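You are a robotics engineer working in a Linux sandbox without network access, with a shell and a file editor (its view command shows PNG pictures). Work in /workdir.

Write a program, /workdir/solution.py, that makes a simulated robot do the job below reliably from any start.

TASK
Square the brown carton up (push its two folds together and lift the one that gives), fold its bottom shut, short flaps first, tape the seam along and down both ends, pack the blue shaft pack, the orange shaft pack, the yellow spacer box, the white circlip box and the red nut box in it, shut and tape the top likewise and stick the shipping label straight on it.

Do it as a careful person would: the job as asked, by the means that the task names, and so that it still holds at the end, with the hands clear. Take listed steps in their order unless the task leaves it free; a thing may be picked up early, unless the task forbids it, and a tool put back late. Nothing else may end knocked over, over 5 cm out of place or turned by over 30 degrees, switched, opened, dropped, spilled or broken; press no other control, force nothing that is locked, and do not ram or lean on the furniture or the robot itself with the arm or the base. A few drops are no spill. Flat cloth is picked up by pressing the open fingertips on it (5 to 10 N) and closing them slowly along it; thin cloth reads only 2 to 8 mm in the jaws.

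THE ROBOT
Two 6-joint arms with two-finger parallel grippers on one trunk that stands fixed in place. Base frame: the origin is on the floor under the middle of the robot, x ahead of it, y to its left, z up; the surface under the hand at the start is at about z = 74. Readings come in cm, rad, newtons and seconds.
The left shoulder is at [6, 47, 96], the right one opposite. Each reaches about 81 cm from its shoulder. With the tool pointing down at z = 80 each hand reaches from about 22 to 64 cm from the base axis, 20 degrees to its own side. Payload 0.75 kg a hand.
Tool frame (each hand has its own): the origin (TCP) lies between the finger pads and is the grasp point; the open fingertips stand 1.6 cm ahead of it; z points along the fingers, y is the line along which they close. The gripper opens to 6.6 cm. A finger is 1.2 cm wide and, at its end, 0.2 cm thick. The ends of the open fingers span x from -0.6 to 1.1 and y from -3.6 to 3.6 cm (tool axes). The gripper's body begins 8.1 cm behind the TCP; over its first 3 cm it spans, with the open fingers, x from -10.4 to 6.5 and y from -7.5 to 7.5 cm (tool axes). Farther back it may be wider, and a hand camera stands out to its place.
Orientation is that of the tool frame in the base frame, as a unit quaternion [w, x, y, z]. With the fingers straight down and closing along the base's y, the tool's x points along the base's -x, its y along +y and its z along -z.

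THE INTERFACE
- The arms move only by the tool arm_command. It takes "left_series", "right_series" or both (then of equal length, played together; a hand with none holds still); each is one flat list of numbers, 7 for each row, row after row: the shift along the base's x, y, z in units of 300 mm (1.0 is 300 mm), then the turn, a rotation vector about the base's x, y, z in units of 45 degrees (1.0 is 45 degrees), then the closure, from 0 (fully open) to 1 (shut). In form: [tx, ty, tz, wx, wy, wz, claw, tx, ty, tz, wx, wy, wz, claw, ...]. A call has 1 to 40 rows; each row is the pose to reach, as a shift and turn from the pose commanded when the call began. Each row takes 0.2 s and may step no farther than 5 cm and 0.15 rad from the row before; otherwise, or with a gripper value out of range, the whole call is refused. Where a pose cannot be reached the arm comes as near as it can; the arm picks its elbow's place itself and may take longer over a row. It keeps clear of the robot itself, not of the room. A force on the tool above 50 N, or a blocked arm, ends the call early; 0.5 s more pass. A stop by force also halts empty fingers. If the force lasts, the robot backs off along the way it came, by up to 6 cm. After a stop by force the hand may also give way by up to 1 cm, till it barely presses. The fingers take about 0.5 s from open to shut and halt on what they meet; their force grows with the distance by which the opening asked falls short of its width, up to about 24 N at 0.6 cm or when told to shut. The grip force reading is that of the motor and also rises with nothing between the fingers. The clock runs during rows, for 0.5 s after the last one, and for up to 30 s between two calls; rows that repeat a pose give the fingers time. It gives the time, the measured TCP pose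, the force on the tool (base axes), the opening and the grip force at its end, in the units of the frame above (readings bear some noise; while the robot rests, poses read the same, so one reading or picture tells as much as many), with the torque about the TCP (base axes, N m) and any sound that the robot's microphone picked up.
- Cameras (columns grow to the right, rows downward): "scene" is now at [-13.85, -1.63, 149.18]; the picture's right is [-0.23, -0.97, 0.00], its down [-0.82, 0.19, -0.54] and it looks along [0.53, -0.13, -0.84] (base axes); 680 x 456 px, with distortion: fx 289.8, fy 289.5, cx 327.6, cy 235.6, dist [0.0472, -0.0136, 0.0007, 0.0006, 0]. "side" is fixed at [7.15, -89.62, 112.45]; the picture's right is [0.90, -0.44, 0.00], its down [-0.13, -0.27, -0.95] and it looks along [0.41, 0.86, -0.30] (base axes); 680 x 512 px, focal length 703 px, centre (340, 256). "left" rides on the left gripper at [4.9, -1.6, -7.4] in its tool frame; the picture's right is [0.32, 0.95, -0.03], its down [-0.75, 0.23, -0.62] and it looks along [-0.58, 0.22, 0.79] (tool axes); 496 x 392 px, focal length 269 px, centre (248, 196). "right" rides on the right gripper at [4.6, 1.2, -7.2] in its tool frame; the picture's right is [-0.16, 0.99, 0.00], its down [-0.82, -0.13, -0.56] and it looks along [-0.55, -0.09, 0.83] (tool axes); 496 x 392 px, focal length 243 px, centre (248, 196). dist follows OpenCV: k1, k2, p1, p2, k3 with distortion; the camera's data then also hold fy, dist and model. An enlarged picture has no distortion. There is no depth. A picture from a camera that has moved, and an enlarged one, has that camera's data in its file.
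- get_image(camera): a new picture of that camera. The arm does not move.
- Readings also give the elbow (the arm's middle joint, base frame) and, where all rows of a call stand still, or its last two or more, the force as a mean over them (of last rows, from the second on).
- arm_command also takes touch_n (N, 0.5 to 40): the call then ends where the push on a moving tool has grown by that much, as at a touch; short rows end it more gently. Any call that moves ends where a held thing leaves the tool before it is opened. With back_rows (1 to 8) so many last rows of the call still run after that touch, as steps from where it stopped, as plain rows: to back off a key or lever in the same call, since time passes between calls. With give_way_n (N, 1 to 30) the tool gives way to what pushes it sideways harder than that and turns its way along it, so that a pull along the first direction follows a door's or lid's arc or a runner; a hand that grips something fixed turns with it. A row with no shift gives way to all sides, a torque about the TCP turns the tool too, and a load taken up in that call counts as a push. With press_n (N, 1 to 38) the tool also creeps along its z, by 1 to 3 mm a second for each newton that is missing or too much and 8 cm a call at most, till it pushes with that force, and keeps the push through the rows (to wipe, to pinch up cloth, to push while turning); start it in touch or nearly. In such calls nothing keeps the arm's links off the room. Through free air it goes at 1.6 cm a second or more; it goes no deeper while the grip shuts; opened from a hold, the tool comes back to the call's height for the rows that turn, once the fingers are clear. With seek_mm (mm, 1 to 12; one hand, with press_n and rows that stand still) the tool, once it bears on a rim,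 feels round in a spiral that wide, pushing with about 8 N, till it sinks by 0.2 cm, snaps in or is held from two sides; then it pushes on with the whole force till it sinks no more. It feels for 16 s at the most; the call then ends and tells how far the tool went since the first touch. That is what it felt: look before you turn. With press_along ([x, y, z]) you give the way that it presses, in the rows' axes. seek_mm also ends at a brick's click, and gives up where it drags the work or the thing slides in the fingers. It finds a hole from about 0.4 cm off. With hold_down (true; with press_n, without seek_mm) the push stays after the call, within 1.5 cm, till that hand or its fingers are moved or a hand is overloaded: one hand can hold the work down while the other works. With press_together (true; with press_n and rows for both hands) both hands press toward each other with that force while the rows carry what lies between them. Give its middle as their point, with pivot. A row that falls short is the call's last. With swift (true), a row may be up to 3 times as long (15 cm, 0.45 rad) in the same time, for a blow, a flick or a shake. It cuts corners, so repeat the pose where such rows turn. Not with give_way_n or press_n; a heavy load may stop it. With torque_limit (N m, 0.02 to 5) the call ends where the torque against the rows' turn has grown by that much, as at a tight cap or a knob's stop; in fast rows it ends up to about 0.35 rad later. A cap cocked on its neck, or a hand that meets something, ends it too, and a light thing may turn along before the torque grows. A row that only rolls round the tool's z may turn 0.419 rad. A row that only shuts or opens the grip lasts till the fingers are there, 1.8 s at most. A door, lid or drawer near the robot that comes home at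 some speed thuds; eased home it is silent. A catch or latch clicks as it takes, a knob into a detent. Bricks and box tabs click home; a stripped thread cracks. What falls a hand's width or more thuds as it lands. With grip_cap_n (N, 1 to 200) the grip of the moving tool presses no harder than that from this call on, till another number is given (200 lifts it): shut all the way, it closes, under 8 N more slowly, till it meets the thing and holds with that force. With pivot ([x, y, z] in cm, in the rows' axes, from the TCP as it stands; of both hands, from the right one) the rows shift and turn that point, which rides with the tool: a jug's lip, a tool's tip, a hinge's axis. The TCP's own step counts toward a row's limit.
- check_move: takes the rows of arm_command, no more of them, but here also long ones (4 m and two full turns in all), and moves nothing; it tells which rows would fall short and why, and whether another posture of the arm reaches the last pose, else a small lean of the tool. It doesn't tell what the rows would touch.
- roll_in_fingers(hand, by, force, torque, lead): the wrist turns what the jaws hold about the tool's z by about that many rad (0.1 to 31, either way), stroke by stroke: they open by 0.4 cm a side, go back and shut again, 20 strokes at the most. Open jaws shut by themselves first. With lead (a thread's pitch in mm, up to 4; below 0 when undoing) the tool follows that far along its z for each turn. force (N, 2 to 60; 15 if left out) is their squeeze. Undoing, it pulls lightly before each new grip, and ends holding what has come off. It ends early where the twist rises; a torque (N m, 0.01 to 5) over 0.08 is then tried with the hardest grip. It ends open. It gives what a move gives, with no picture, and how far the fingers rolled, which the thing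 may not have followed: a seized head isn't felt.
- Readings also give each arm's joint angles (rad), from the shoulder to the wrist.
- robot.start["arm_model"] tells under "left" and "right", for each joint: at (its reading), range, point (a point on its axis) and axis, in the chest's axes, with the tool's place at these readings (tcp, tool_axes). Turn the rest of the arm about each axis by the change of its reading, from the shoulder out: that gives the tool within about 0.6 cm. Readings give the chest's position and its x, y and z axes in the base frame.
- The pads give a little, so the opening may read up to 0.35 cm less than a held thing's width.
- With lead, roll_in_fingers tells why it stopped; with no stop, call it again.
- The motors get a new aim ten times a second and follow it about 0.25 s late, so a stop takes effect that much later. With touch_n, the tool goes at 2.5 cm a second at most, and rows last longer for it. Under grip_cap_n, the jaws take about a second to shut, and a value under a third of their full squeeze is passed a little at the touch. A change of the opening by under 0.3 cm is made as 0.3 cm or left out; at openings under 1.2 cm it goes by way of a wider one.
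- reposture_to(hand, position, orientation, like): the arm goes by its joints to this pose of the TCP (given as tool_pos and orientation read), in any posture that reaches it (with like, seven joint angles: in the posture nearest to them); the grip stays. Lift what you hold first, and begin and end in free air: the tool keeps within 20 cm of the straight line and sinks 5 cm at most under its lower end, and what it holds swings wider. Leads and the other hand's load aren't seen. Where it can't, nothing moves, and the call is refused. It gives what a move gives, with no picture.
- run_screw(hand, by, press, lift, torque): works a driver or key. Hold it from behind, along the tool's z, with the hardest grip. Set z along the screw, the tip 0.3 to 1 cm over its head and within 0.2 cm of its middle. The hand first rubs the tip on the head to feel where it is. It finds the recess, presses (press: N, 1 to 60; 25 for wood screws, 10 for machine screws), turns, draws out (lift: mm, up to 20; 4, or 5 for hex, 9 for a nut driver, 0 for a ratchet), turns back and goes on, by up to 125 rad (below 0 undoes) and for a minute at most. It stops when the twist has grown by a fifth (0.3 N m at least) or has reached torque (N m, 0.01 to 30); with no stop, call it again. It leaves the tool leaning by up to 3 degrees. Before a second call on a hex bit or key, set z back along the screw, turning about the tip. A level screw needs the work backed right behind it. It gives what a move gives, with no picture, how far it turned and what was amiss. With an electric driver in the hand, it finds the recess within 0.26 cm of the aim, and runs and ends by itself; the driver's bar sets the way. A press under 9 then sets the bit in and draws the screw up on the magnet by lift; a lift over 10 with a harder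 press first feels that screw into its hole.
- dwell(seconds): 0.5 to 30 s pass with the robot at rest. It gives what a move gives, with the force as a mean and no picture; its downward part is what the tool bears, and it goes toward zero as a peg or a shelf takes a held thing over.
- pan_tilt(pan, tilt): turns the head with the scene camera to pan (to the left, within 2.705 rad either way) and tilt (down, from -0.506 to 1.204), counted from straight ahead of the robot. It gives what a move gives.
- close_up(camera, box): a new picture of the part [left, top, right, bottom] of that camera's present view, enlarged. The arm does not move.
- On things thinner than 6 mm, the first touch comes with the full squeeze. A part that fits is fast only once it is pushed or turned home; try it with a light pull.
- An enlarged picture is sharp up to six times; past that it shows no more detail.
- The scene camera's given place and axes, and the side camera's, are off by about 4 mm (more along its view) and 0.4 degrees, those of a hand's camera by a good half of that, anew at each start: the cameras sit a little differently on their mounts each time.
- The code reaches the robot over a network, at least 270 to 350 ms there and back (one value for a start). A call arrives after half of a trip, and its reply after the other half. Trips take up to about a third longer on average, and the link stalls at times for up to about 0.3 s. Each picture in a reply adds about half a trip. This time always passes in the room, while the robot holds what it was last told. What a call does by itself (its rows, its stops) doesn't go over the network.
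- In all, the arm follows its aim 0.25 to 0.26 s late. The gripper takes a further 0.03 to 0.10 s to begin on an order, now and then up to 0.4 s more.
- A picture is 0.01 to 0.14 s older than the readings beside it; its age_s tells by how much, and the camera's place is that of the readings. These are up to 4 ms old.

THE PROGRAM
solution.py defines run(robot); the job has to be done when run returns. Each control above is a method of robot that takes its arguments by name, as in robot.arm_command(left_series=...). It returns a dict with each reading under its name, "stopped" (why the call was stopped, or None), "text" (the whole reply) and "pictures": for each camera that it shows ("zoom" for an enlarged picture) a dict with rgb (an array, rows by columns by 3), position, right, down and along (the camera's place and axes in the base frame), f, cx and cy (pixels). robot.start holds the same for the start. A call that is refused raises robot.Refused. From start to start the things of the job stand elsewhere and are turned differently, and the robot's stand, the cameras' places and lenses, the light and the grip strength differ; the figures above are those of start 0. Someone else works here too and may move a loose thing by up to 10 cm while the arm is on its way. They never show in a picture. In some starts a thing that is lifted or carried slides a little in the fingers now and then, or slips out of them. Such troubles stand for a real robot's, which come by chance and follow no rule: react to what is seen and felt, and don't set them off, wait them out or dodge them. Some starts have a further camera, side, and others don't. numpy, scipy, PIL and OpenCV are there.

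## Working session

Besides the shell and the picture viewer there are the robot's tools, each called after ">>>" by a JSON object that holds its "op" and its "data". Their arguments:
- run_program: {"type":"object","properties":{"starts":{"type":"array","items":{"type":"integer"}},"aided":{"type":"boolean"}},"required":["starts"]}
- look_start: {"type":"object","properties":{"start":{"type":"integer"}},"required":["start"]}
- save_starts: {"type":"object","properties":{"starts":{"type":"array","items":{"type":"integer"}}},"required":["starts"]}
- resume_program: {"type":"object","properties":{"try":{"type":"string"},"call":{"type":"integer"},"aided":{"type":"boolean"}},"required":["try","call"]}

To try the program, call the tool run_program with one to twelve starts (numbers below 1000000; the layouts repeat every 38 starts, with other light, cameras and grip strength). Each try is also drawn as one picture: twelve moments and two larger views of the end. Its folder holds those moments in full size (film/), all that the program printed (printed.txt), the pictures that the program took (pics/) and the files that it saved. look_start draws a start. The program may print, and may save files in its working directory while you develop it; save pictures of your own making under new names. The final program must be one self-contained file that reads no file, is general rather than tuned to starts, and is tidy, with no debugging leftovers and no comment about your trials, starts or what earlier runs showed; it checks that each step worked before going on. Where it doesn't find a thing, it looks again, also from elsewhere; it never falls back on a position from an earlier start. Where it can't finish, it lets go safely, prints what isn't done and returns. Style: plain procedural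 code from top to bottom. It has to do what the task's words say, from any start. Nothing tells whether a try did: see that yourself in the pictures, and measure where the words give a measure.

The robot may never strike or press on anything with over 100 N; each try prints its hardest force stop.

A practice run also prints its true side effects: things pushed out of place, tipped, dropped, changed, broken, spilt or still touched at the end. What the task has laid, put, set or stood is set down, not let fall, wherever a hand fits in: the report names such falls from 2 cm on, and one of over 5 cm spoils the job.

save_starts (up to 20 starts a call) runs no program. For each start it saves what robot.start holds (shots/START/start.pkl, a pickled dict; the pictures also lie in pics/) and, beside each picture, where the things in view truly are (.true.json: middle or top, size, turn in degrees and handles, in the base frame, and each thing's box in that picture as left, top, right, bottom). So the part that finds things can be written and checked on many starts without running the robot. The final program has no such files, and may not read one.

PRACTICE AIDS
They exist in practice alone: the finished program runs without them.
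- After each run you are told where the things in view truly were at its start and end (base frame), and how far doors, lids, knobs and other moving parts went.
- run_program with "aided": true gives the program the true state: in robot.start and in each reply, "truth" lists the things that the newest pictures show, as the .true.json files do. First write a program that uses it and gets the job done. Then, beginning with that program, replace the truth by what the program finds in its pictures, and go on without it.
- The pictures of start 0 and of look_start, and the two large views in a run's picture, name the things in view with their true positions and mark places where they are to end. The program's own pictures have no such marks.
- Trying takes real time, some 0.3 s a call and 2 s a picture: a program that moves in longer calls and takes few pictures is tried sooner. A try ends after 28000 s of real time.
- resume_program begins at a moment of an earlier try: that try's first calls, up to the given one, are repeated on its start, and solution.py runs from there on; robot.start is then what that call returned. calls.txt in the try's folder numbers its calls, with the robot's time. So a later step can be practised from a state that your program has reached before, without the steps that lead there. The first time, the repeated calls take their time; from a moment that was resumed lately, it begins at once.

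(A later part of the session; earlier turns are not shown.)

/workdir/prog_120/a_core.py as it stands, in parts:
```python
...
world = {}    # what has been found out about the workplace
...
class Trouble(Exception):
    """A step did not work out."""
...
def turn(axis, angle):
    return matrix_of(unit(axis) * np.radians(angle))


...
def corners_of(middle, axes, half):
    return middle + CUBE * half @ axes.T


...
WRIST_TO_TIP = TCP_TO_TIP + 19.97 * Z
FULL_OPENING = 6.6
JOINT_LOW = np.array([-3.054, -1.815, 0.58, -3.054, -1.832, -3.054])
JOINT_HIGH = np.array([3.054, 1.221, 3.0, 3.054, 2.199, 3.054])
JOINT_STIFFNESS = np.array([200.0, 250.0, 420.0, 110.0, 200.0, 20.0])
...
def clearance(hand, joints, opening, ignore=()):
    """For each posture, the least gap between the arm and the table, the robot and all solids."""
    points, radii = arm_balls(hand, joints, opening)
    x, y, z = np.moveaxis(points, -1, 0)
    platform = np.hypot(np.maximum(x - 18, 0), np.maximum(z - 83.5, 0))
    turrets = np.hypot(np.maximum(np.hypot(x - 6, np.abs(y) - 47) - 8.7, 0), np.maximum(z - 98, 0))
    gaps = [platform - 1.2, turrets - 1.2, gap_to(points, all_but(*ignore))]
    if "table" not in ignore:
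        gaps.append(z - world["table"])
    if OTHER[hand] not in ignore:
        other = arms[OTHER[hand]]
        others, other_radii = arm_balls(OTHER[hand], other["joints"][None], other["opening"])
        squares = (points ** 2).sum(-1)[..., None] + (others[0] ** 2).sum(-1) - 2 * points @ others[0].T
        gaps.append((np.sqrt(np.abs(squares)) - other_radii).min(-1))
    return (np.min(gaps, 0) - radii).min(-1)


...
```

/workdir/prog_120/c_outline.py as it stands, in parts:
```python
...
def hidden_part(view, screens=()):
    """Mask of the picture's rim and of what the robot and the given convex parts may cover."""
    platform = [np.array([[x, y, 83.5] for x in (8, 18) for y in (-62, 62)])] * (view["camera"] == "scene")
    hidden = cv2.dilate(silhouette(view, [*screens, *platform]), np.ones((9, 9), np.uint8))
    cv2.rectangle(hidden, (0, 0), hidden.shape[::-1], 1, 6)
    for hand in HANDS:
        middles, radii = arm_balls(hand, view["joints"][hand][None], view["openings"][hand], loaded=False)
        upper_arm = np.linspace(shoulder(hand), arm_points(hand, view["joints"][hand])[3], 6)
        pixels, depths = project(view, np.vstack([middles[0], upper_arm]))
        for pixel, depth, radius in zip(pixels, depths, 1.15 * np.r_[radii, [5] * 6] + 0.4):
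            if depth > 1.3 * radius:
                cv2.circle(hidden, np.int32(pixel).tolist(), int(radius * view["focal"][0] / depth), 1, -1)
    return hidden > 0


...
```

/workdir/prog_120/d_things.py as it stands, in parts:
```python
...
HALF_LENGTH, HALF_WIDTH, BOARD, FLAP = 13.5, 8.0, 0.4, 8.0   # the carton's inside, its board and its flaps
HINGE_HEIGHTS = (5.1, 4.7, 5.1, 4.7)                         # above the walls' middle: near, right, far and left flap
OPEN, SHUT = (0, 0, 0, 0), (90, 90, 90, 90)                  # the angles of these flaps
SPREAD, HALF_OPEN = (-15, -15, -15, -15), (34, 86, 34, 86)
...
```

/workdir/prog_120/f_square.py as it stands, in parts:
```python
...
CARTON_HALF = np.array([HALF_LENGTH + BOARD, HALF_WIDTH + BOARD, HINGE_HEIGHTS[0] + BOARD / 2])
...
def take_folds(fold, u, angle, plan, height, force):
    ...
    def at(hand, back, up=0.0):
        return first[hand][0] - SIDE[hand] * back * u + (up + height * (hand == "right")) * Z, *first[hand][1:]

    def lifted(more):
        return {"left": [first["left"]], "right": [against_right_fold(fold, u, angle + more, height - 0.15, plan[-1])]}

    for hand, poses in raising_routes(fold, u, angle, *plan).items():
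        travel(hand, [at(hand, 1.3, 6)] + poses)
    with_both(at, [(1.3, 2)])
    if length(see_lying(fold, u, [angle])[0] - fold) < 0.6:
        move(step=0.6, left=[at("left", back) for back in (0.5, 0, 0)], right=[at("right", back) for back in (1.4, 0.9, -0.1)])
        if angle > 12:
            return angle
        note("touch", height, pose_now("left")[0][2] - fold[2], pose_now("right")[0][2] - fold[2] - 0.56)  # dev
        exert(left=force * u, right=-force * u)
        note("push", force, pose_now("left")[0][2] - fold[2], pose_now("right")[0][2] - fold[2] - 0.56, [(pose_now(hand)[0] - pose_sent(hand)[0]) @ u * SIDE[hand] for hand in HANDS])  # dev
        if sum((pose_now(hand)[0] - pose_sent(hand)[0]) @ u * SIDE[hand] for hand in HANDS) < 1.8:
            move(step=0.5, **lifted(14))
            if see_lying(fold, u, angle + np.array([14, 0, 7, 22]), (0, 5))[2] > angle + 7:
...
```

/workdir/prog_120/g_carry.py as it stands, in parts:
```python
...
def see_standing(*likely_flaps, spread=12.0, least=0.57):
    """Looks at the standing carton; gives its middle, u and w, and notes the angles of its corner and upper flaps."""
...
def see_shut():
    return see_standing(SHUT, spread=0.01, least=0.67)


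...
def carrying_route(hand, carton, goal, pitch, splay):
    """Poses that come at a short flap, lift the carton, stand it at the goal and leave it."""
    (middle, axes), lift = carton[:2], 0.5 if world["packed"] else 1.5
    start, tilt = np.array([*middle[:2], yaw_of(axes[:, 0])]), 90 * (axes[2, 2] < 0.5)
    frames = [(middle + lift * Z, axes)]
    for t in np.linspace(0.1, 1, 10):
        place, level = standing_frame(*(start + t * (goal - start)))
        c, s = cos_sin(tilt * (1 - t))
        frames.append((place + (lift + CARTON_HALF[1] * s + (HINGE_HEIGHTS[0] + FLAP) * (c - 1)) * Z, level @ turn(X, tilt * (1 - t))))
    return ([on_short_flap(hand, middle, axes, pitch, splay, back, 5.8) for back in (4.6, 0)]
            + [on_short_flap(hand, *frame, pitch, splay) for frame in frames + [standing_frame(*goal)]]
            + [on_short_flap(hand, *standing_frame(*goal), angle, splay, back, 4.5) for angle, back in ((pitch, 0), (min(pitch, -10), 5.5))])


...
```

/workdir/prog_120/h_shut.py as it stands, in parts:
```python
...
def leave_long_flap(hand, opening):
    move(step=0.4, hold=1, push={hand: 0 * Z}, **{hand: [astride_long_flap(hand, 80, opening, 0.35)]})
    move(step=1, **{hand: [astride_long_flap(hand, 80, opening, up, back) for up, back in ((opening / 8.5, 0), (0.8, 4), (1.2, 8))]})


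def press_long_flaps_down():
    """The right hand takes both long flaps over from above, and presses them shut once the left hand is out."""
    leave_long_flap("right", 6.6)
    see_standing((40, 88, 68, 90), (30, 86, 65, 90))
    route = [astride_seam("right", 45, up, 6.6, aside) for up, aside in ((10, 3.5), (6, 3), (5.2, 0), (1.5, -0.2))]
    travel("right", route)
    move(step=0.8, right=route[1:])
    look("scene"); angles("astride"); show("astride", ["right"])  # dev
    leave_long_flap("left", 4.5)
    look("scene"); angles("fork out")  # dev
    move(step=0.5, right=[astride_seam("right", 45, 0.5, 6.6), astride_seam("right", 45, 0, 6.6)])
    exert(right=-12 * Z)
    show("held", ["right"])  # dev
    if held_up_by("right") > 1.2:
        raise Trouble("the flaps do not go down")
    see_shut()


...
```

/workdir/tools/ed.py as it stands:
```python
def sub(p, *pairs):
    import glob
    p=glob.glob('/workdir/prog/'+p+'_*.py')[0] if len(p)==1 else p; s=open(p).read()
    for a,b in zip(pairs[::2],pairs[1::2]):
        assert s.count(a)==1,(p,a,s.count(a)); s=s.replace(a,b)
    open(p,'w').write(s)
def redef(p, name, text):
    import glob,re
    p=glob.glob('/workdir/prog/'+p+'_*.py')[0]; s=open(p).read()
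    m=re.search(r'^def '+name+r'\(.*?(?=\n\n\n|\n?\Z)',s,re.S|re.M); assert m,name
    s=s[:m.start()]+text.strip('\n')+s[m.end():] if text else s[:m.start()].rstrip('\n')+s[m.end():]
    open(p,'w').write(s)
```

View /workdir/v/a.png

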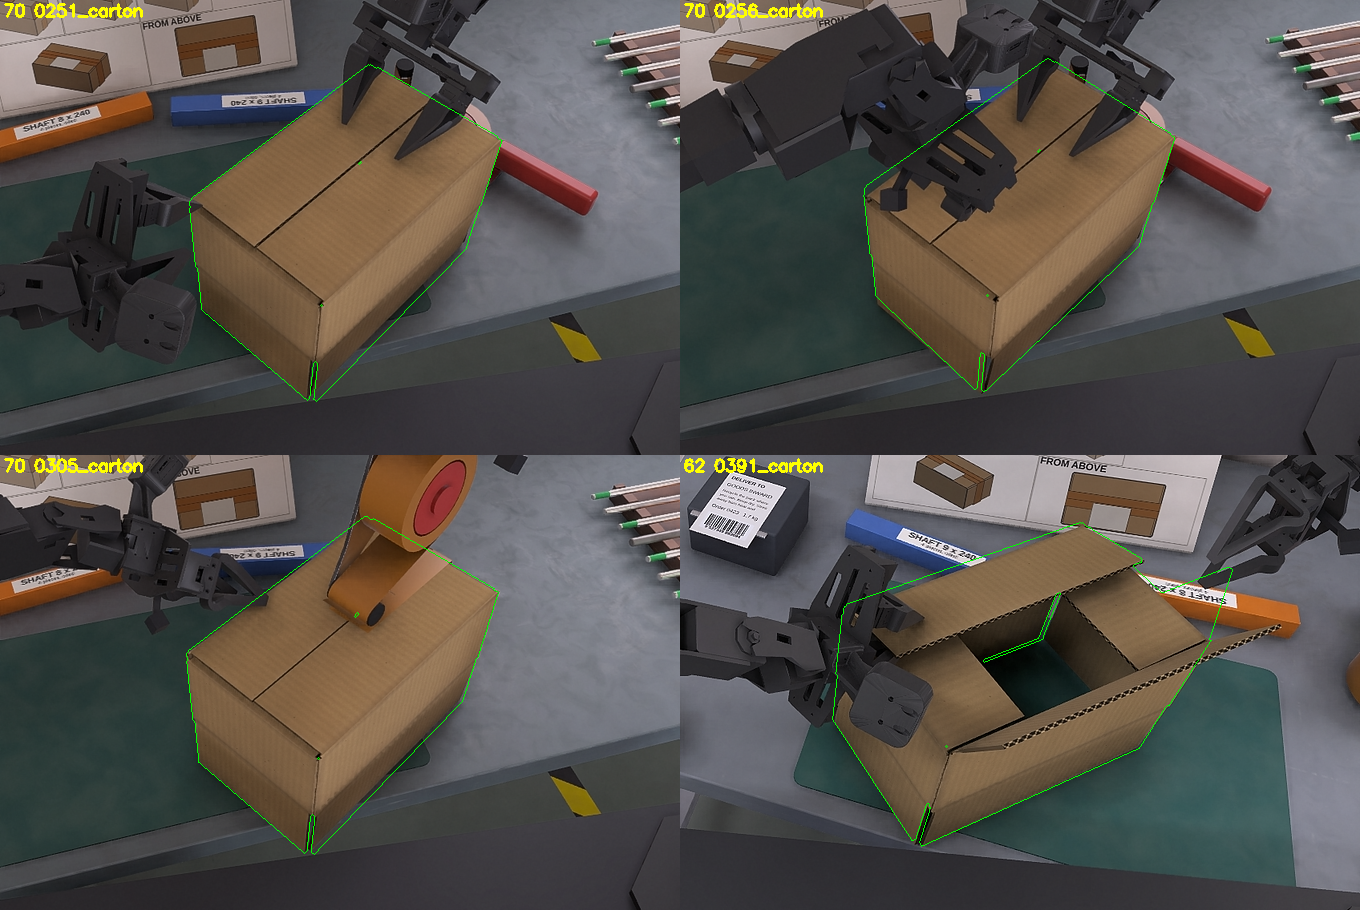

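```bash
cd /workdir && cat prog/j_tape.py prog/k_flip.py prog/n_run.py
```

```text
# ------------------------------------------------------------------ taping

# The roller's way over the carton, as rows of u, height and the gun's slant.
UP_RIGHT_END = [(17.5, 0.8, -55), (14.7, 0.5, -55), (14.7, 3, -57), (14.7, 5.4, -58)]
OVER_EDGE = [(16, 6.5, -55), (15, 7.8, -40), (12.2, 7.5, -15)]
TO_MIDDLE = [(12.2, 7.5, -15), (12, 6.15, -15), (0, 6.15, -15)]
FROM_MIDDLE = [(0.5, 7.2, -10), (0.5, 6.15, -10), (-8, 6.15, 0), (-13.3, 6.15, 15)]
ROUND_EDGE = [(-14.5, 7, 30), (-16, 6.3, 45), (-15.8, 4.6, 56)]
DOWN_LEFT_END = [(-15.8, 4.6, 56), (-14.7, 4.4, 57), (-14.7, 2.2, 60), (-14.7, 0, 63)]
CUT_OFF = [(-15.4, 0, 35), (-20, 1, 35), (-20, 6, 20), (-19, 12, 0)]
BESIDE_GUN = (GUN, "table", "left")
TAB_HEIGHTS = (3.8, 1.4)   # where the tape has to show on the ends


def gun_on_carton(along_seam, height, slant):
    """The gun's middle and axes with its roller in the plane of the seam."""
    middle, axes, _ = things[CARTON]
    gun_axes = axes @ turn(Y, 90 - slant) @ turn(X, 90)
    return middle + axes @ [along_seam, 0, height] - gun_axes @ GUN_ROLLER, gun_axes


def taping_route(rows):
    """The right hand's poses for rows of the roller's way; with less slant where the arm would not reach."""
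    def route(way, height, slant):
        return [holding_at("right", gun_on_carton(way, height, slant))]

    return [route(*most_room("right", [(way, height, share * slant) for share in np.linspace(1, 0.6, 11)], route, (*solids, *HANDS, "table"), 0.7)[1])[0]
            for way, height, slant in rows]


def route_to_gun(slant, swivel=0, frame=None):
    """Poses that lead to the gun's handle, just behind the roll."""
    fingers = turn(Z, swivel) @ tool(lean(X, slant), x=X)
    return [in_frame(frame or things[GUN], GUN_GRIP + (slant - GUN_SLANT) / 35 * X + up * Z, fingers, 5.5) for up in (10, 3, 0)]


def take_gun():
    """Takes the gun without disturbing the left hand, even if that needs more than one try."""
    def best_grip():
        return most_room("right", itertools.product(GUN_SLANTS[:3], GUN_SWIVELS), route_to_gun, BESIDE_GUN, 0.9)

    for _ in range(3):
        try:
            find(GUN)
            note("roomiest", "gun", *best_grip())  # dev
            if best_grip()[0] < 0:
                slide_gun([GUN_SLANT])
            return take("right", GUN, functools.partial(route_to_gun, *best_grip()[1]))
        except Trouble as trouble:
            note("RETRY", str(trouble))  # dev
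            print(f"Trouble in taking the gun: {trouble}.")
            free_hand("right")
    raise Trouble("the gun cannot be taken")


def slide_gun(slants):
    """Slides the gun to the place nearest its own where it can be gripped at one of these slants while the carton is at the taping place."""
    def handy(place, enough):
        return (min(gap_to_others(GUN, block) for block in gun_blocks(*place[:2])) > enough - 0.9
                and most_room("right", zip(slants), lambda slant: route_to_gun(slant, 0, place), BESIDE_GUN, enough)[0] >= enough)

    middle, axes, half = world.setdefault("gun's place", find(GUN))
    shifts = sorted((length([x, y, yaw / 10]), x, y, yaw) for x in range(-6, 15) for y in range(-6, 7) for yaw in (0, 9, -9, 18, -18))
    for size, x, y, yaw in shifts:
        goal = middle + [x, y, 0], turn(Z, yaw) @ axes, half
        with carton_imagined(world["taping place"], SHUT, world["lower flaps"]):
            if not handy(goal, min(1.2 + size, 1.8)):
                continue
        note("slide gun", x, y, yaw, shift_between(goal, things[GUN]))  # dev
        if shift_between(goal, things[GUN]) < 0.5:
            return
        room, grip = most_room("right", itertools.product(GUN_SLANTS, GUN_SWIVELS),
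                               lambda *grip: route_to_gun(*grip) + route_to_gun(*grip, goal)[::-1], BESIDE_GUN)
        note("roomiest", "slide", room, grip)  # dev
        if room > 0:
            reach_round("right", GUN, functools.partial(route_to_gun, *grip))
            close_on("right", GUN)
            move(step=0.6, swing=2, hold=1, right=[holding_at("right", goal)])
            leave("right", goal)
            return park("right")


def put_gun_back():
    (middle, axes, _), own = find(GUN), world["gun's place"]
    if length(middle - own[0]) > 3.5 or np.degrees(angle_between(axes, own[1])) > 22:
        slide_gun(GUN_SLANTS)


def beside_seam(up):
    """The pose in which one pad of the left hand holds the carton down at its far edge, out of the gun's way."""
    fingers = tool(lean(heading(-35), 58), x=-Z) @ turn(Z, -40)
    return on_carton([-4, 6.8, CARTON_HALF[2] + 0.3 + up] + FULL_OPENING / 2 * fingers[:, 1], fingers, FULL_OPENING)


def roll_on(rows, push):
    """Rolls through the rows, and presses from the second on.

    Where the arm goes farther than the carton lets the roller, the gun has tilted in the jaws; the arm then follows up.
    """
    move(step=0.8, swing=4, right=taping_route(rows[:1]))
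    for row in rows[1:-1]:
        for _ in range(3):
            move(step=0.6, swing=4, hold=2, push={"left": -22 * Z - 0.7 * push * FLAT, "right": push},
                 left=[pose_sent("left")], right=taping_route([row]))
            middle, axes = carried_frame("right")
            roller, give = middle + axes @ GUN_ROLLER, push + 10 * (push @ axes[:, 1]) * axes[:, 1]
            beyond = (roller - on_carton([row[0], 0, row[1]], axes, 0)[0]) @ unit(push)
            back = -beyond * give / (give @ unit(push))
            axes = matrix_of(np.cross(axes[:, 0], back) / (GUN_ROLLER - GUN_GRIP)[0]) @ axes
            note_grip("right", GUN, (roller + back - axes @ GUN_ROLLER, axes))
            dev_gun("on %.2f" % beyond)  # dev
            if beyond < 0.35:
                break
    move(step=0.6, swing=4, right=taping_route(rows[-2:]))
    dev_gun("rolled")  # dev


def lift_roller(rows):
    """Eases the roller off the carton and looks how the gun sits in the jaws by now."""
    move(step=0.7, swing=5, push={"left": -22 * Z, "right": 0 * Z}, left=[pose_sent("left")], right=taping_route(rows))
    see_in_hand("right")
    dev_gun("seen")  # dev


def run_tape(force):
    """Rolls the tape up the right end, along the seam and down the left end, and cuts it."""
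    travel("right", taping_route([(19, 9, -22)] + UP_RIGHT_END + TO_MIDDLE + ROUND_EDGE))
    see_in_hand("right")
    link["sounds"] = ""  # dev
    lift_roller(UP_RIGHT_END[:1])
    roll_on(UP_RIGHT_END, -force * see_shut()[1])
    lift_roller(OVER_EDGE)
    roll_on(TO_MIDDLE, -force * Z)
    exert(left=0 * Z)
    move(left=[shifted("left", Z), astride_seam("left", 35, 4)])
    travel("left", [beside_seam(up) for up in (4, 0)])
    move(step=1, left=[beside_seam(0)])
    exert(left=-22 * Z)
    lift_roller(FROM_MIDDLE[:1])
    _, u, _ = see_shut()
    roll_on(FROM_MIDDLE, -force * Z)
    lift_roller(ROUND_EDGE)
    roll_on(DOWN_LEFT_END, force * u)
    move(step=0.6, swing=3, right=taping_route(CUT_OFF[:1]))
    lift_roller(CUT_OFF[1:2])
    move(step=1, swing=4, right=taping_route(CUT_OFF[2:]))
    exert(left=0 * Z)
    move(left=[beside_seam(4)])
    park("left")


def tape_shows(view, spots):
    """For each spot (u, height) in the plane of the seam, whether it is more strongly coloured than the board on both sides, or glints."""
    middle, axes, _ = things[CARTON]
    points = np.array([[[way, side, height] for side in (-1.2, 1.2, -4.2, 4.2)] for way, height in spots])
    pixels = project(view, middle + points @ axes.T)[0].astype(np.float32)
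    red, _, blue = cv2.remap(colour_logs(view, 2.0), pixels, None, cv2.INTER_LINEAR, borderMode=cv2.BORDER_REPLICATE).T
    contrast = (red - blue)[:2].mean(0) / (red - blue)[2:].max(0) + 3 * (red[:2].mean(0) - red[2:].max(0))
    dev_view("tape", view, pixels=pixels); note("tape", contrast)  # dev
    hidden = cv2.remap(hidden_part(view).astype(np.uint8), pixels, None, cv2.INTER_NEAREST).any(1)
    return (contrast > 1.35) & (hidden | (np.abs(red[2] - red[3]) < 0.3))


def tape_on_top_and_left_end():
    """Looks at the flaps, which no hand is on. Without tape they are not shut: half open, they can have the same outline."""
    see_standing(world["upper flaps"], SHUT, (46, 90, 46, 90), HALF_OPEN, (0, 55, 0, 55), (0, 38, 0, 38), (33, 85, 0, 85), (0, 85, 33, 85))
    if max(world["upper flaps"][::2]) < 12:
        return False
    spots = [(-CARTON_HALF[0], height) for height in TAB_HEIGHTS] + [(way, CARTON_HALF[2]) for way in range(-12, 13, 3)]
    taped = tape_shows(look_closely(corners_of(*things[CARTON]), 3), spots)
    if taped[2:].sum() > 3:
        see_standing(SHUT, spread=2)
    elif world["upper flaps"][2] > 72:
        see_standing(HALF_OPEN, spread=2)
    return taped.all()


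def tape_on_right_end():
    """The scene camera cannot see this end; the right hand's can."""
    def route(back, up, slant):
        return [on_carton([END + back, 0, up], tool(lean(-X, slant), x=-Z), FULL_OPENING)]

    travel("right", route(*roomiest("right", itertools.product((6, 9), (7, 10), (25, 15, 35)), route)))
    view = look("right")
    park("right")
    return tape_shows(view, [(CARTON_HALF[0], height) for height in TAB_HEIGHTS]).all()


def seal():
    """Shuts the carton and tapes it; again as long as the tape shows a gap."""
    forces = [7, 8.5]
    while not (tape_on_top_and_left_end() and tape_on_right_end()):
        if not forces:
            raise Trouble("the tape does not lie all along the seam and down both ends")
        if shift_between(things[CARTON], (*standing_frame(*world["taping place"]), CARTON_HALF)) > 2.5:
            if max(world["upper flaps"]) < 15:
                carry_by_flaps(world["taping place"])
            elif not world["packed"]:
                carry_by_ends(world["taping place"])
        if abs(world["corner angle"] - 90) > 3 and not world["packed"]:   # a squeeze from the ends squares it again
            note("RESQUARE", world["corner angle"])  # dev
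            carry_by_ends(world["taping place"])
        fold_shut()
        take_gun()
        run_tape(forces.pop(0))
        put_down("right", things[GUN])
        park("right")
# ------------------------------------------------------------------ turning the carton over

def on_end_wall(hand, frame, height, twist, tilt, out=0.0, up=0.0):
    """The pose in which both pads of a hand bear on the end wall on its side."""
    half_turn = turn(Z, 180 * (hand == "left"))
    tip = [CARTON_HALF[0] + 0.6 * abs(cos_sin(tilt)[1]) + out, 0, height]
    return in_frame((frame[0] + up * Z, frame[1] @ half_turn), tip, turn(X, twist) @ tool(lean(-X, 90 - tilt), x=Z), FULL_OPENING)


def squeezing_route(hand, goal, way, twist, tilt):
    """Poses that come at an end wall, carry the carton to the goal and leave it. With a way of 1 or -1 they roll it over."""
    middle, axes, _ = things[CARTON]
    start, height = np.array([*middle[:2], yaw_of(axes[:, 0])]), -1.5 if way else 2.5
    poses = [on_end_wall(hand, (middle, axes), height, twist, tilt, out, up) for out, up in ((2.5, 6), (2, 0), (0, 0))]
    for t, lift in [(t, 2.5 if way else 0.8) for t in np.linspace(0, 1, 19)] + [(1, 0)]:
        (place, level), (c, s) = standing_frame(*(start + t * (goal - start))), cos_sin(180 * t * abs(way))
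        rolled = level @ turn(X, 180 * t * way)
        above_mat = (place[2] - world["table"] - MAT + height) * c if c > 0 else (height - CARTON_HALF[2]) * c
        frame = place * FLAT + (world["table"] + MAT + min(above_mat + lift + 20 * s, 21)) * Z - height * rolled[:, 2], rolled
        poses.append(on_end_wall(hand, frame, height, twist, tilt * c))
    return poses + [on_end_wall(hand, frame, height, twist, tilt * c, out, up) for out, up in ((2.5, 0.3), (3, 7))]


def carry_by_ends(goal, way=0):
    """Takes the standing carton between both hands and stands it at the goal; with a way of 1 or -1, the other way up."""
    grips = sorted(itertools.product(range(-180, 180, 10), (17, -17)), key=lambda grip: -grip[1] * cos_sin(grip[0])[0])

    def route_of(hand):
        return squeezing_route(hand, goal, way, *roomiest(hand, grips, lambda *grip: squeezing_route(hand, goal, way, *grip), AT_WORK))

    def pushes(yaw):
        return {hand: 18 * SIDE[hand] * heading(yaw) for hand in HANDS}

    routes = come_to_carton(lambda: {hand: route_of(hand) for hand in HANDS})
    along(routes, 1, 2)
    along(routes, 2, 3, step=0.5)
    exert(**pushes(yaw_of(things[CARTON][1][:, 0])))
    show("squeeze")  # dev
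    along(routes, 3, 4, step=0.6)
    along(routes, 4, -3, step=1.5, swing=5, push=pushes(goal[2]))
    show("carried"); look("scene"); angles()  # dev
    along(routes, -3, -2, step=0.4, hold=1)
    exert(left=0 * Z, right=0 * Z)
    along(routes, -2, None, step=1.2)
    if way:
        world.update({"lower flaps": SHUT, "upper flaps": OPEN})
    note_standing(goal)
    see_standing()
# ------------------------------------------------------------------ the job

def back_away(hand):
    """Draws a hand back from what it is near, as far as that goes on a straight line."""
    with contextlib.suppress(Trouble):
        for _ in range(4):
            if clearance(hand, arms[hand]["joints"][None], arms[hand]["opening"])[0] < 2.5:
                withdraw(hand, 5)


def free_hand(hand):
    """Puts back what a hand still holds, lets go of the rest and parks the arm."""
    name = arms[hand]["holds"]
    if name and gripped(hand, name) and carried_frame(hand)[0][2] > things[name][0][2] + 1:
        back_away(hand)
        put_down(hand, things[name])
    else:
        if name:
            note_place(name, lying_under(name, carried_frame(hand)))
        release(hand, min(float(reading(hand, "width")) + 2.5, FULL_OPENING))
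    back_away(hand)
    park(hand)


def free_hands():
    """Brings both hands clear after a step has gone wrong."""
    for action in [lambda: exert(left=0 * Z, right=0 * Z)] + [functools.partial(free_hand, hand) for hand in HANDS[::-1] * 2]:
        try:
            action()
        except Trouble as trouble:
            note("RECOVERY", str(trouble))  # dev
            print(f"While clearing the hands: {trouble}.")


def run(robot):
    wake_up(robot)
    steps = [("finding the things", survey),
             ("making room", make_room),
             ("squaring the carton up", square_up),
             ("standing it on its top", stand_up),
             ("laying the tape gun ready", lambda: slide_gun([GUN_SLANT])),
             ("bringing the carton to the taping place", lambda: carry_by_flaps(world["taping place"])),
             ("shutting and taping its bottom", seal),
             ("bringing it to the packing place", lambda: carry_by_ends(world["packing place"])),
             ("turning it over", lambda: carry_by_ends(world["packing place"], 1)),
             ("spreading its flaps", splay_flaps),
             *[(f"packing the {name}", functools.partial(pack, name)) for name in PACKS + BOXES],
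             ("bringing it back to the taping place", lambda: carry_by_flaps(world["taping place"])),
             ("shutting and taping its top", seal),
             ("putting the tape gun back", put_gun_back),
             ("sticking the label on", stick_label)]
    failures = 0
    steps = dev_steps(steps)  # dev
    while steps and failures < 5:
        try:
            steps[0][1]()
            steps, failures = steps[1:], 0
            DEV["left"] = len(steps); ckpt(steps[0][0] if steps else "DONE")  # dev
        except Trouble as trouble:
            dev_trouble(trouble)  # dev
            print(f"Trouble in {steps[0][0]}: {trouble}.")
            failures += 1
            free_hands()
    if steps:
        print("Not done: " + ", ".join(title for title, _ in steps) + ".")
```

```bash
cd /workdir && cat > /tmp/e.py <<'EOF'
exec(open('/workdir/tools/ed.py').read())
sub('a', "FULL_OPENING = 6.6\n", "FULL_OPENING = 6.6\nPLATFORM_FRONT, PLATFORM_TOP = 18.0, 83.5\n")
sub('a', "np.hypot(np.maximum(x - 18, 0), np.maximum(z - 83.5, 0))", "np.hypot(np.maximum(x - PLATFORM_FRONT, 0), np.maximum(z - PLATFORM_TOP, 0))")
sub('c', "[[x, y, 83.5] for x in (8, 18) for y in (-62, 62)]", "[[x, y, PLATFORM_TOP] for x in (8, PLATFORM_FRONT) for y in (-62, 62)]")
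sub('g', """        frames.append((place + (lift + CARTON_HALF[1] * s + (HINGE_HEIGHTS[0] + FLAP) * (c - 1)) * Z, level @ turn(X, tilt * (1 - t))))
""", """        tipped, half = level @ turn(X, tilt * (1 - t)), [*CARTON_HALF[:2], HINGE_HEIGHTS[0] + FLAP]
        off_platform = max(PLATFORM_FRONT + 1.5 - corners_of(place, tipped, half)[:, 0].min(), 0)
        frames.append((place + off_platform * X + (lift + half[1] * s + half[2] * (c - 1)) * Z, tipped))
""")
sub('f', """right=[at("right", back) for back in (1.4, 0.9, -0.1)])""", """right=[at("right", *row) for row in ((1.4, 0.4), (0.9,), (-0.1,))])""")
sub('j', """    see_standing(world["upper flaps"], SHUT, (46, 90, 46, 90), HALF_OPEN, (0, 55, 0, 55), (0, 38, 0, 38), (33, 85, 0, 85), (0, 85, 33, 85))
""", """    see_standing(world["upper flaps"], SHUT, (46, 90, 46, 90), HALF_OPEN, (0, 55, 0, 55), (0, 38, 0, 38), (33, 85, 0, 85), (0, 85, 33, 85),
                 (-25, 0, 0, 0), (-25, 85, 40, 85))
""")
sub('h', """    see_standing((40, 88, 68, 90), (30, 86, 65, 90))
""", """    see_standing((40, 88, 68, 90), (30, 86, 65, 90), (-25, 86, 68, 90))
    if world["upper flaps"][0] < 20:
        leave_long_flap("left", 6.6)
        raise Trouble("the near flap has not come over")
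""")
sub('g', "least=0.67)", "least=0.65)")
EOF
python3 /tmp/e.py; sed -n '/CKPT shutting and taping its bottom/,/CKPT bringing it to the packing/p' runs/120_start61/log.txt | head -60 | cut -c1-200; sed -n '/CKPT shutting and taping its bottom/,/CKPT bringing it to the packing/p' runs/120_start65/log.txt | head -36 | cut -c1-200
```

```text
239 CKPT shutting and taping its bottom t 552.50 cpu 54.07
240 carton fit [ 35.3  -17.   -52.69  89.99 -17.53  -0.06   1.83  -1.31] 0.96 0.67
240  carton (28.50 -22.40 87.00) -53.00 90  {leftB:-3.4}
243 carton fit [ 35.3  -17.01 -52.6   89.93 -14.39   0.06   2.05  -2.55] 0.93 0.73
243  carton (28.50 -22.40 87.00) -53.00 90  {leftB:-3.4}
246 shorts carton (28.70 -22.40 87.00) -53.00 90  {leftB:102.8 rightB:108.7}
246 creased l p [ 30.1  -10.19  91.22] dp [ 0.11 -0.16  0.76] dR [-0.6 -0.5 -0.2] F [ 0.9 -2.3  7.6] w 5.6
246 creased r p [ 40.7  -23.85  90.71] dp [0.09 0.12 0.24] dR [ 0.3  0.1 -0.3] F [1.2 1.4 6.8] w 5.59
250 carton fit [ 35.4  -17.15 -52.19  88.85  -0.29  43.31   1.08  55.  ] 0.92 0.81
250  carton (28.70 -22.50 87.00) -53.00 90  {leftB:54.2 rightB:57.2}
253 ! (stopped in row 12 (left hand): the arm was blocked (hand on something outside); the commanded pose is now the measured one)
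253 TROUBLE stopped in row 12 (left hand): the arm was blocked (hand on something outside); the commanded pose is now the measured one (seal:2112 fold_shut:1722 draw_long_flaps_over:1674 along:1497 mo
253 CKPT trouble t 597.70 cpu 58.53
272 carton fit [ 37.08 -17.69 -48.74  89.27   1.13  44.96   4.18  38.  ] 0.90 0.86
272  carton (30.80 -23.40 87.00) -50.00 90  {rightB:58.3}
272 roomiest left 1.68 (-170 -17)
272 roomiest right 1.89 (-150 -17)
275 carton fit [ 37.05 -17.68 -48.74  89.21   1.17  44.94   4.05  38.  ] 0.91 0.79
275  carton (30.80 -23.40 87.00) -50.00 90  {backB:4.1 leftB:55.8 rightB:58.3}
278 squeeze l p [27.74 -7.32 89.38] dp [-0.05 -0.21  0.06] dR [ 0.1 -0.1 -0.4] F [-12.4  14.8   3.8] w 6.59
278 squeeze r p [ 46.48 -28.25  89.3 ] dp [ 0.12  0.02 -0.01] dR [-0.2 -0.1 -0.4] F [ 17.1 -12.3  -4.7] w 6.59
280 carried l p [26.45 -5.81 89.82] dp [ 0.01  0.03 -0.29] dR [ 0.5 -0.2 -0.2] F [-7.3  2.7 -6.9] w 6.59
280 carried r p [ 43.57 -28.1   90.05] dp [ 0.    0.07 -0.07] dR [ 0.1 -0.1 -0.1] F [ 21.8 -12.3  -4.8] w 6.59
281  carton (28.50 -22.30 87.60) -53.00 90  {leftB:55.7 rightB:57.7}
285 carton fit [ 34.99 -16.94 -52.84  89.85   1.28  43.15   2.88  38.  ] 0.89 0.74
285  carton (28.40 -22.30 87.00) -54.00 90  {backB:2.9 leftB:55.7 rightB:57.7}
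288 carton fit [ 34.99 -16.95 -52.86  89.95   1.31  43.18   2.96  38.  ] 0.91 0.72
288  carton (28.40 -22.30 87.00) -54.00 90  {backB:2.9 leftB:55.7 rightB:57.7}
291 shorts carton (28.40 -22.30 87.00) -53.00 90  {backB:2.9 leftB:105.1 rightB:108.1}
291 creased l p [ 29.77 -10.05  91.03] dp [ 0.07 -0.09  0.57] dR [-0.6 -0.2 -0.4] F [ 0.2 -4.   5.1] w 5.5
291 creased r p [ 40.24 -23.68  90.74] dp [-0.04  0.24  0.28] dR [0.2 0.1 0. ] F [2.3 0.9 7.4] w 5.6
295 carton fit [ 35.   -16.93 -52.83  89.68   1.2   43.13   2.92  55.  ] 0.90 0.79
295  carton (28.40 -22.30 87.00) -54.00 90  {backB:2.9 leftB:59.2 rightB:60.8}
298 ! (stopped in row 15 (left hand): the arm was blocked (hand on something outside); the commanded pose is now the measured one)
298 TROUBLE stopped in row 15 (left hand): the arm was blocked (hand on something outside); the commanded pose is now the measured one (seal:2112 fold_shut:1722 draw_long_flaps_over:1674 along:1497 mo
298 CKPT trouble t 712.50 cpu 64.75
317 carton fit [ 34.72 -17.42 -49.89  89.28   6.4   43.86   7.23  55.  ] 0.94 0.82
317  carton (28.40 -23.10 87.00) -50.00 90  {frontB:6.4 rightB:70.1}
320 carton fit [ 34.75 -17.44 -49.82  89.37   6.32  43.9    7.12  55.  ] 0.93 0.69
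320  carton (28.40 -23.10 87.00) -50.00 90  {backB:7.2 frontB:6.4 leftB:69.8 rightB:70.1}
322 carton fit [ 34.35 -16.82 -63.8   95.13  -8.14  41.28  -7.09  55.  ] 0.89 0.69
322  carton (27.30 -21.50 87.00) -64.00 90  {backB:-7.0 backwall:84.4 frontB:-8.0 leftB:58.6 leftwall:95.6 rightB:59.8 rightwall:95.6}
325 carton fit [ 34.31 -16.81 -63.77  95.05  -7.98  41.3   -7.15  55.  ] 0.87 0.79
325  carton (27.30 -21.50 87.00) -64.00 90  {backB:-7.0 frontB:-8.0 leftB:58.6 leftwall:95.6 rightB:59.8 rightwall:95.6}
328 shorts carton (27.10 -21.10 87.00) -64.00 90  {backB:-7.1 backwall:87.9 frontB:-8.0 leftB:105.2 leftwall:92.1 rightB:108.1 rightwall:92.1}
328 creased l p [30.54 -9.11 90.98] dp [ 0.07 -0.15  0.51] dR [-0.6 -0.2  0.2] F [ 0.1 -3.4  7.2] w 5.61
328 creased r p [ 38.19 -24.48  90.79] dp [-0.02  0.21  0.33] dR [ 0.6 -0.2  0. ] F [3.1 1.2 7. ] w 5.6
332 carton fit [ 34.38 -16.81 -63.04  91.51  -7.99  40.37  -7.38  55.  ] 0.90 0.83
332  carton (27.10 -21.10 87.00) -64.00 90  {backB:-7.1 backwall:88.0 frontB:-8.0 leftB:60.5 leftwall:92.0 rightB:62.3 rightwall:92.0}
335 rolled l p [33.45 -8.2  94.49] dp [-0.76 -0.12 -0.2 ] dR [-0.9  3.1  1.1] F [-0.4  2.4 14.8] w 6.33
335 rolled r p [ 34.5  -25.41  94.44] dp [ 0.09  0.14 -0.24] dR [ 0.7 -2.2  1.5] F [-8.4 -0.7 17.3] w 6.34
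336  carton (26.60 -21.20 87.00) -63.00 90  {backB:40.3 frontB:42.0 leftB:94.1 rightB:94.5}
337 closed l p [33.16 -7.69 92.89] dp [-0.22 -0.35  0.12] dR [-0.9  0.2 -0.1] F [  6.  -10.5  24.4] w 2.45
337 closed r p [ 35.18 -25.64  92.89] dp [-0.21  0.63  0.12] dR [ 0.5 -0.   0.6] F [-15.3   8.3  24. ] w 2.63
338 carton fit [ 33.79 -17.18 -62.43  90.6   64.87  90.04  69.48  90.  ] 0.95 0.59
338  carton (26.80 -21.40 86.90) -63.00 90  {backB:68.4 backwall:87.7 frontB:69.5 leftB:93.1 leftwall:92.3 rightB:93.9 rightwall:92.3}
338 CKPT  t 823.90 cpu 70.77
341 carton fit [ 33.69 -17.22 -62.32  91.73  38.63  89.68  68.82  90.  ] 0.96 0.66
341  carton (26.60 -21.50 87.00) -63.00 90  {backB:68.6 backwall:87.8 frontB:37.1 leftB:93.1 leftwall:92.2 rightwall:92.2}
344 astride carton (26.70 -21.40 87.00) -63.00 90  {backB:68.6 backwall:87.9 frontB:69.8 leftB:93.1 leftwall:92.1 rightwall:92.1}
240 CKPT shutting and taping its bottom t 533.20 cpu 49.36
241 carton fit [ 37.78 -16.97 -53.42  90.81  -0.36  -1.95   0.39  -2.56] 0.86 0.69
241  carton (30.40 -22.30 86.90) -54.00 90  {leftB:-3.6 rightB:-1.9}
244 carton fit [ 37.79 -16.98 -53.34  90.77  -0.86  -2.14   0.46  -3.78] 0.87 0.77
244  carton (30.40 -22.30 86.90) -54.00 90  {leftB:-3.6 rightB:-1.9}
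247 shorts carton (30.40 -22.20 86.90) -54.00 90  {leftB:104.7 rightB:109.0}
247 creased l p [ 32.67 -10.02  91.3 ] dp [ 0.1  -0.09  0.66] dR [-0.4 -0.4 -0.4] F [ 0.6 -2.5  6.9] w 5.62
247 creased r p [ 42.93 -23.85  90.96] dp [-0.08  0.15  0.32] dR [ 0.2 -0.3  0.2] F [1.3 1.7 6.2] w 5.64
251 carton fit [ 37.93 -17.05 -53.25  89.21  -0.49  44.09   0.38  55.  ] 0.97 0.96
251  carton (30.50 -22.20 86.90) -54.00 90  {leftB:54.5 rightB:56.8}
254 ! (stopped in row 14 (left hand): the arm was blocked (hand on something outside); the commanded pose is now the measured one)
254 TROUBLE stopped in row 14 (left hand): the arm was blocked (hand on something outside); the commanded pose is now the measured one (seal:2112 fold_shut:1722 draw_long_flaps_over:1674 along:1497 mo
254 CKPT trouble t 578.60 cpu 53.01
273 carton fit [ 37.84 -17.54 -50.78  89.94   5.85  44.14   6.87  38.  ] 0.91 0.91
273  carton (30.60 -23.00 86.90) -51.00 90  {frontB:6.4 rightB:67.3}
276 carton fit [ 37.83 -17.54 -50.81  89.88   5.83  44.77   6.98  38.  ] 0.93 0.79
276  carton (30.60 -23.00 86.90) -51.00 90  {backB:6.4 frontB:6.4 leftB:67.3 rightB:67.3}
278 carton fit [ 37.55 -16.94 -64.48  95.68  -9.52  31.67  -8.02  38.  ] 0.93 0.75
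278  carton (29.60 -21.40 86.90) -65.00 90  {backB:-8.3 backwall:84.3 frontB:-8.6 leftB:55.9 leftwall:95.7 rightB:56.6 rightwall:95.7}
281 carton fit [ 37.55 -16.94 -64.48  95.67  -9.55  24.14  -8.03  38.  ] 0.86 0.84
281  carton (29.60 -21.40 86.90) -65.00 90  {backB:-8.3 frontB:-8.6 leftB:55.9 leftwall:95.7 rightB:56.6 rightwall:95.7}
284 shorts carton (29.40 -21.20 86.90) -64.00 90  {backB:-8.3 backwall:87.8 frontB:-8.7 leftB:105.2 leftwall:92.2 rightB:109.4 rightwall:92.2}
284 creased l p [33.66 -9.2  91.23] dp [-0.11 -0.18  0.59] dR [-0.9 -0.   0.1] F [ 1.3 -3.2  6.6] w 5.59
284 creased r p [ 41.31 -24.65  91.01] dp [-0.02  0.19  0.37] dR [ 0.6 -0.5 -0.2] F [1.7 1.2 7.6] w 5.59
288 carton fit [ 37.49 -16.99 -63.54  91.8   -9.91  41.35  -7.79  55.  ] 0.94 0.94
288  carton (29.30 -21.10 86.90) -64.00 90  {backB:-8.3 backwall:88.2 frontB:-8.7 leftB:59.1 leftwall:91.8 rightB:60.6 rightwall:91.8}
291 rolled l p [36.73 -8.47 94.64] dp [-0.83 -0.26 -0.22] dR [-0.6  2.5  0.8] F [-1.   2.8 13. ] w 6.43
291 rolled r p [ 37.62 -25.52  94.69] dp [ 0.08  0.16 -0.17] dR [ 0.8 -2.6  1.6] F [-5.8 -1.4 20.3] w 6.41
292  carton (28.80 -21.30 86.90) -62.00 90  {backB:38.0 frontB:43.1 leftB:94.1 rightB:94.4}
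293 ! (stopped in row 8 (left hand): the held thing left the tool; the commanded pose is now the measured one)
295 closed l p [36.19 -7.9  93.06] dp [-0.37 -0.39  0.11] dR [-0.9  0.8 -0.2] F [  0.2 -12.9  22.2] w 2.64
295 closed r p [ 38.14 -25.8   93.14] dp [-0.28  0.66  0.19] dR [ 0.5 -0.1  1. ] F [-9.   4.9 26.7] w 2.52
296 carton fit [ 36.9  -17.01 -62.69  91.71  68.79  90.05  65.31  90.  ] 0.98 0.75
296  carton (29.00 -21.30 86.90) -63.00 90  {backB:65.6 backT:2.7 backwall:88.1 frontB:70.5 leftB:92.9 leftwall:91.9 rightB:93.7}
296 CKPT  t 688.50 cpu 58.95
299 carton fit [ 36.88 -17.04 -62.92  92.37  37.76  88.72  65.68  90.  ] 0.93 0.76
```

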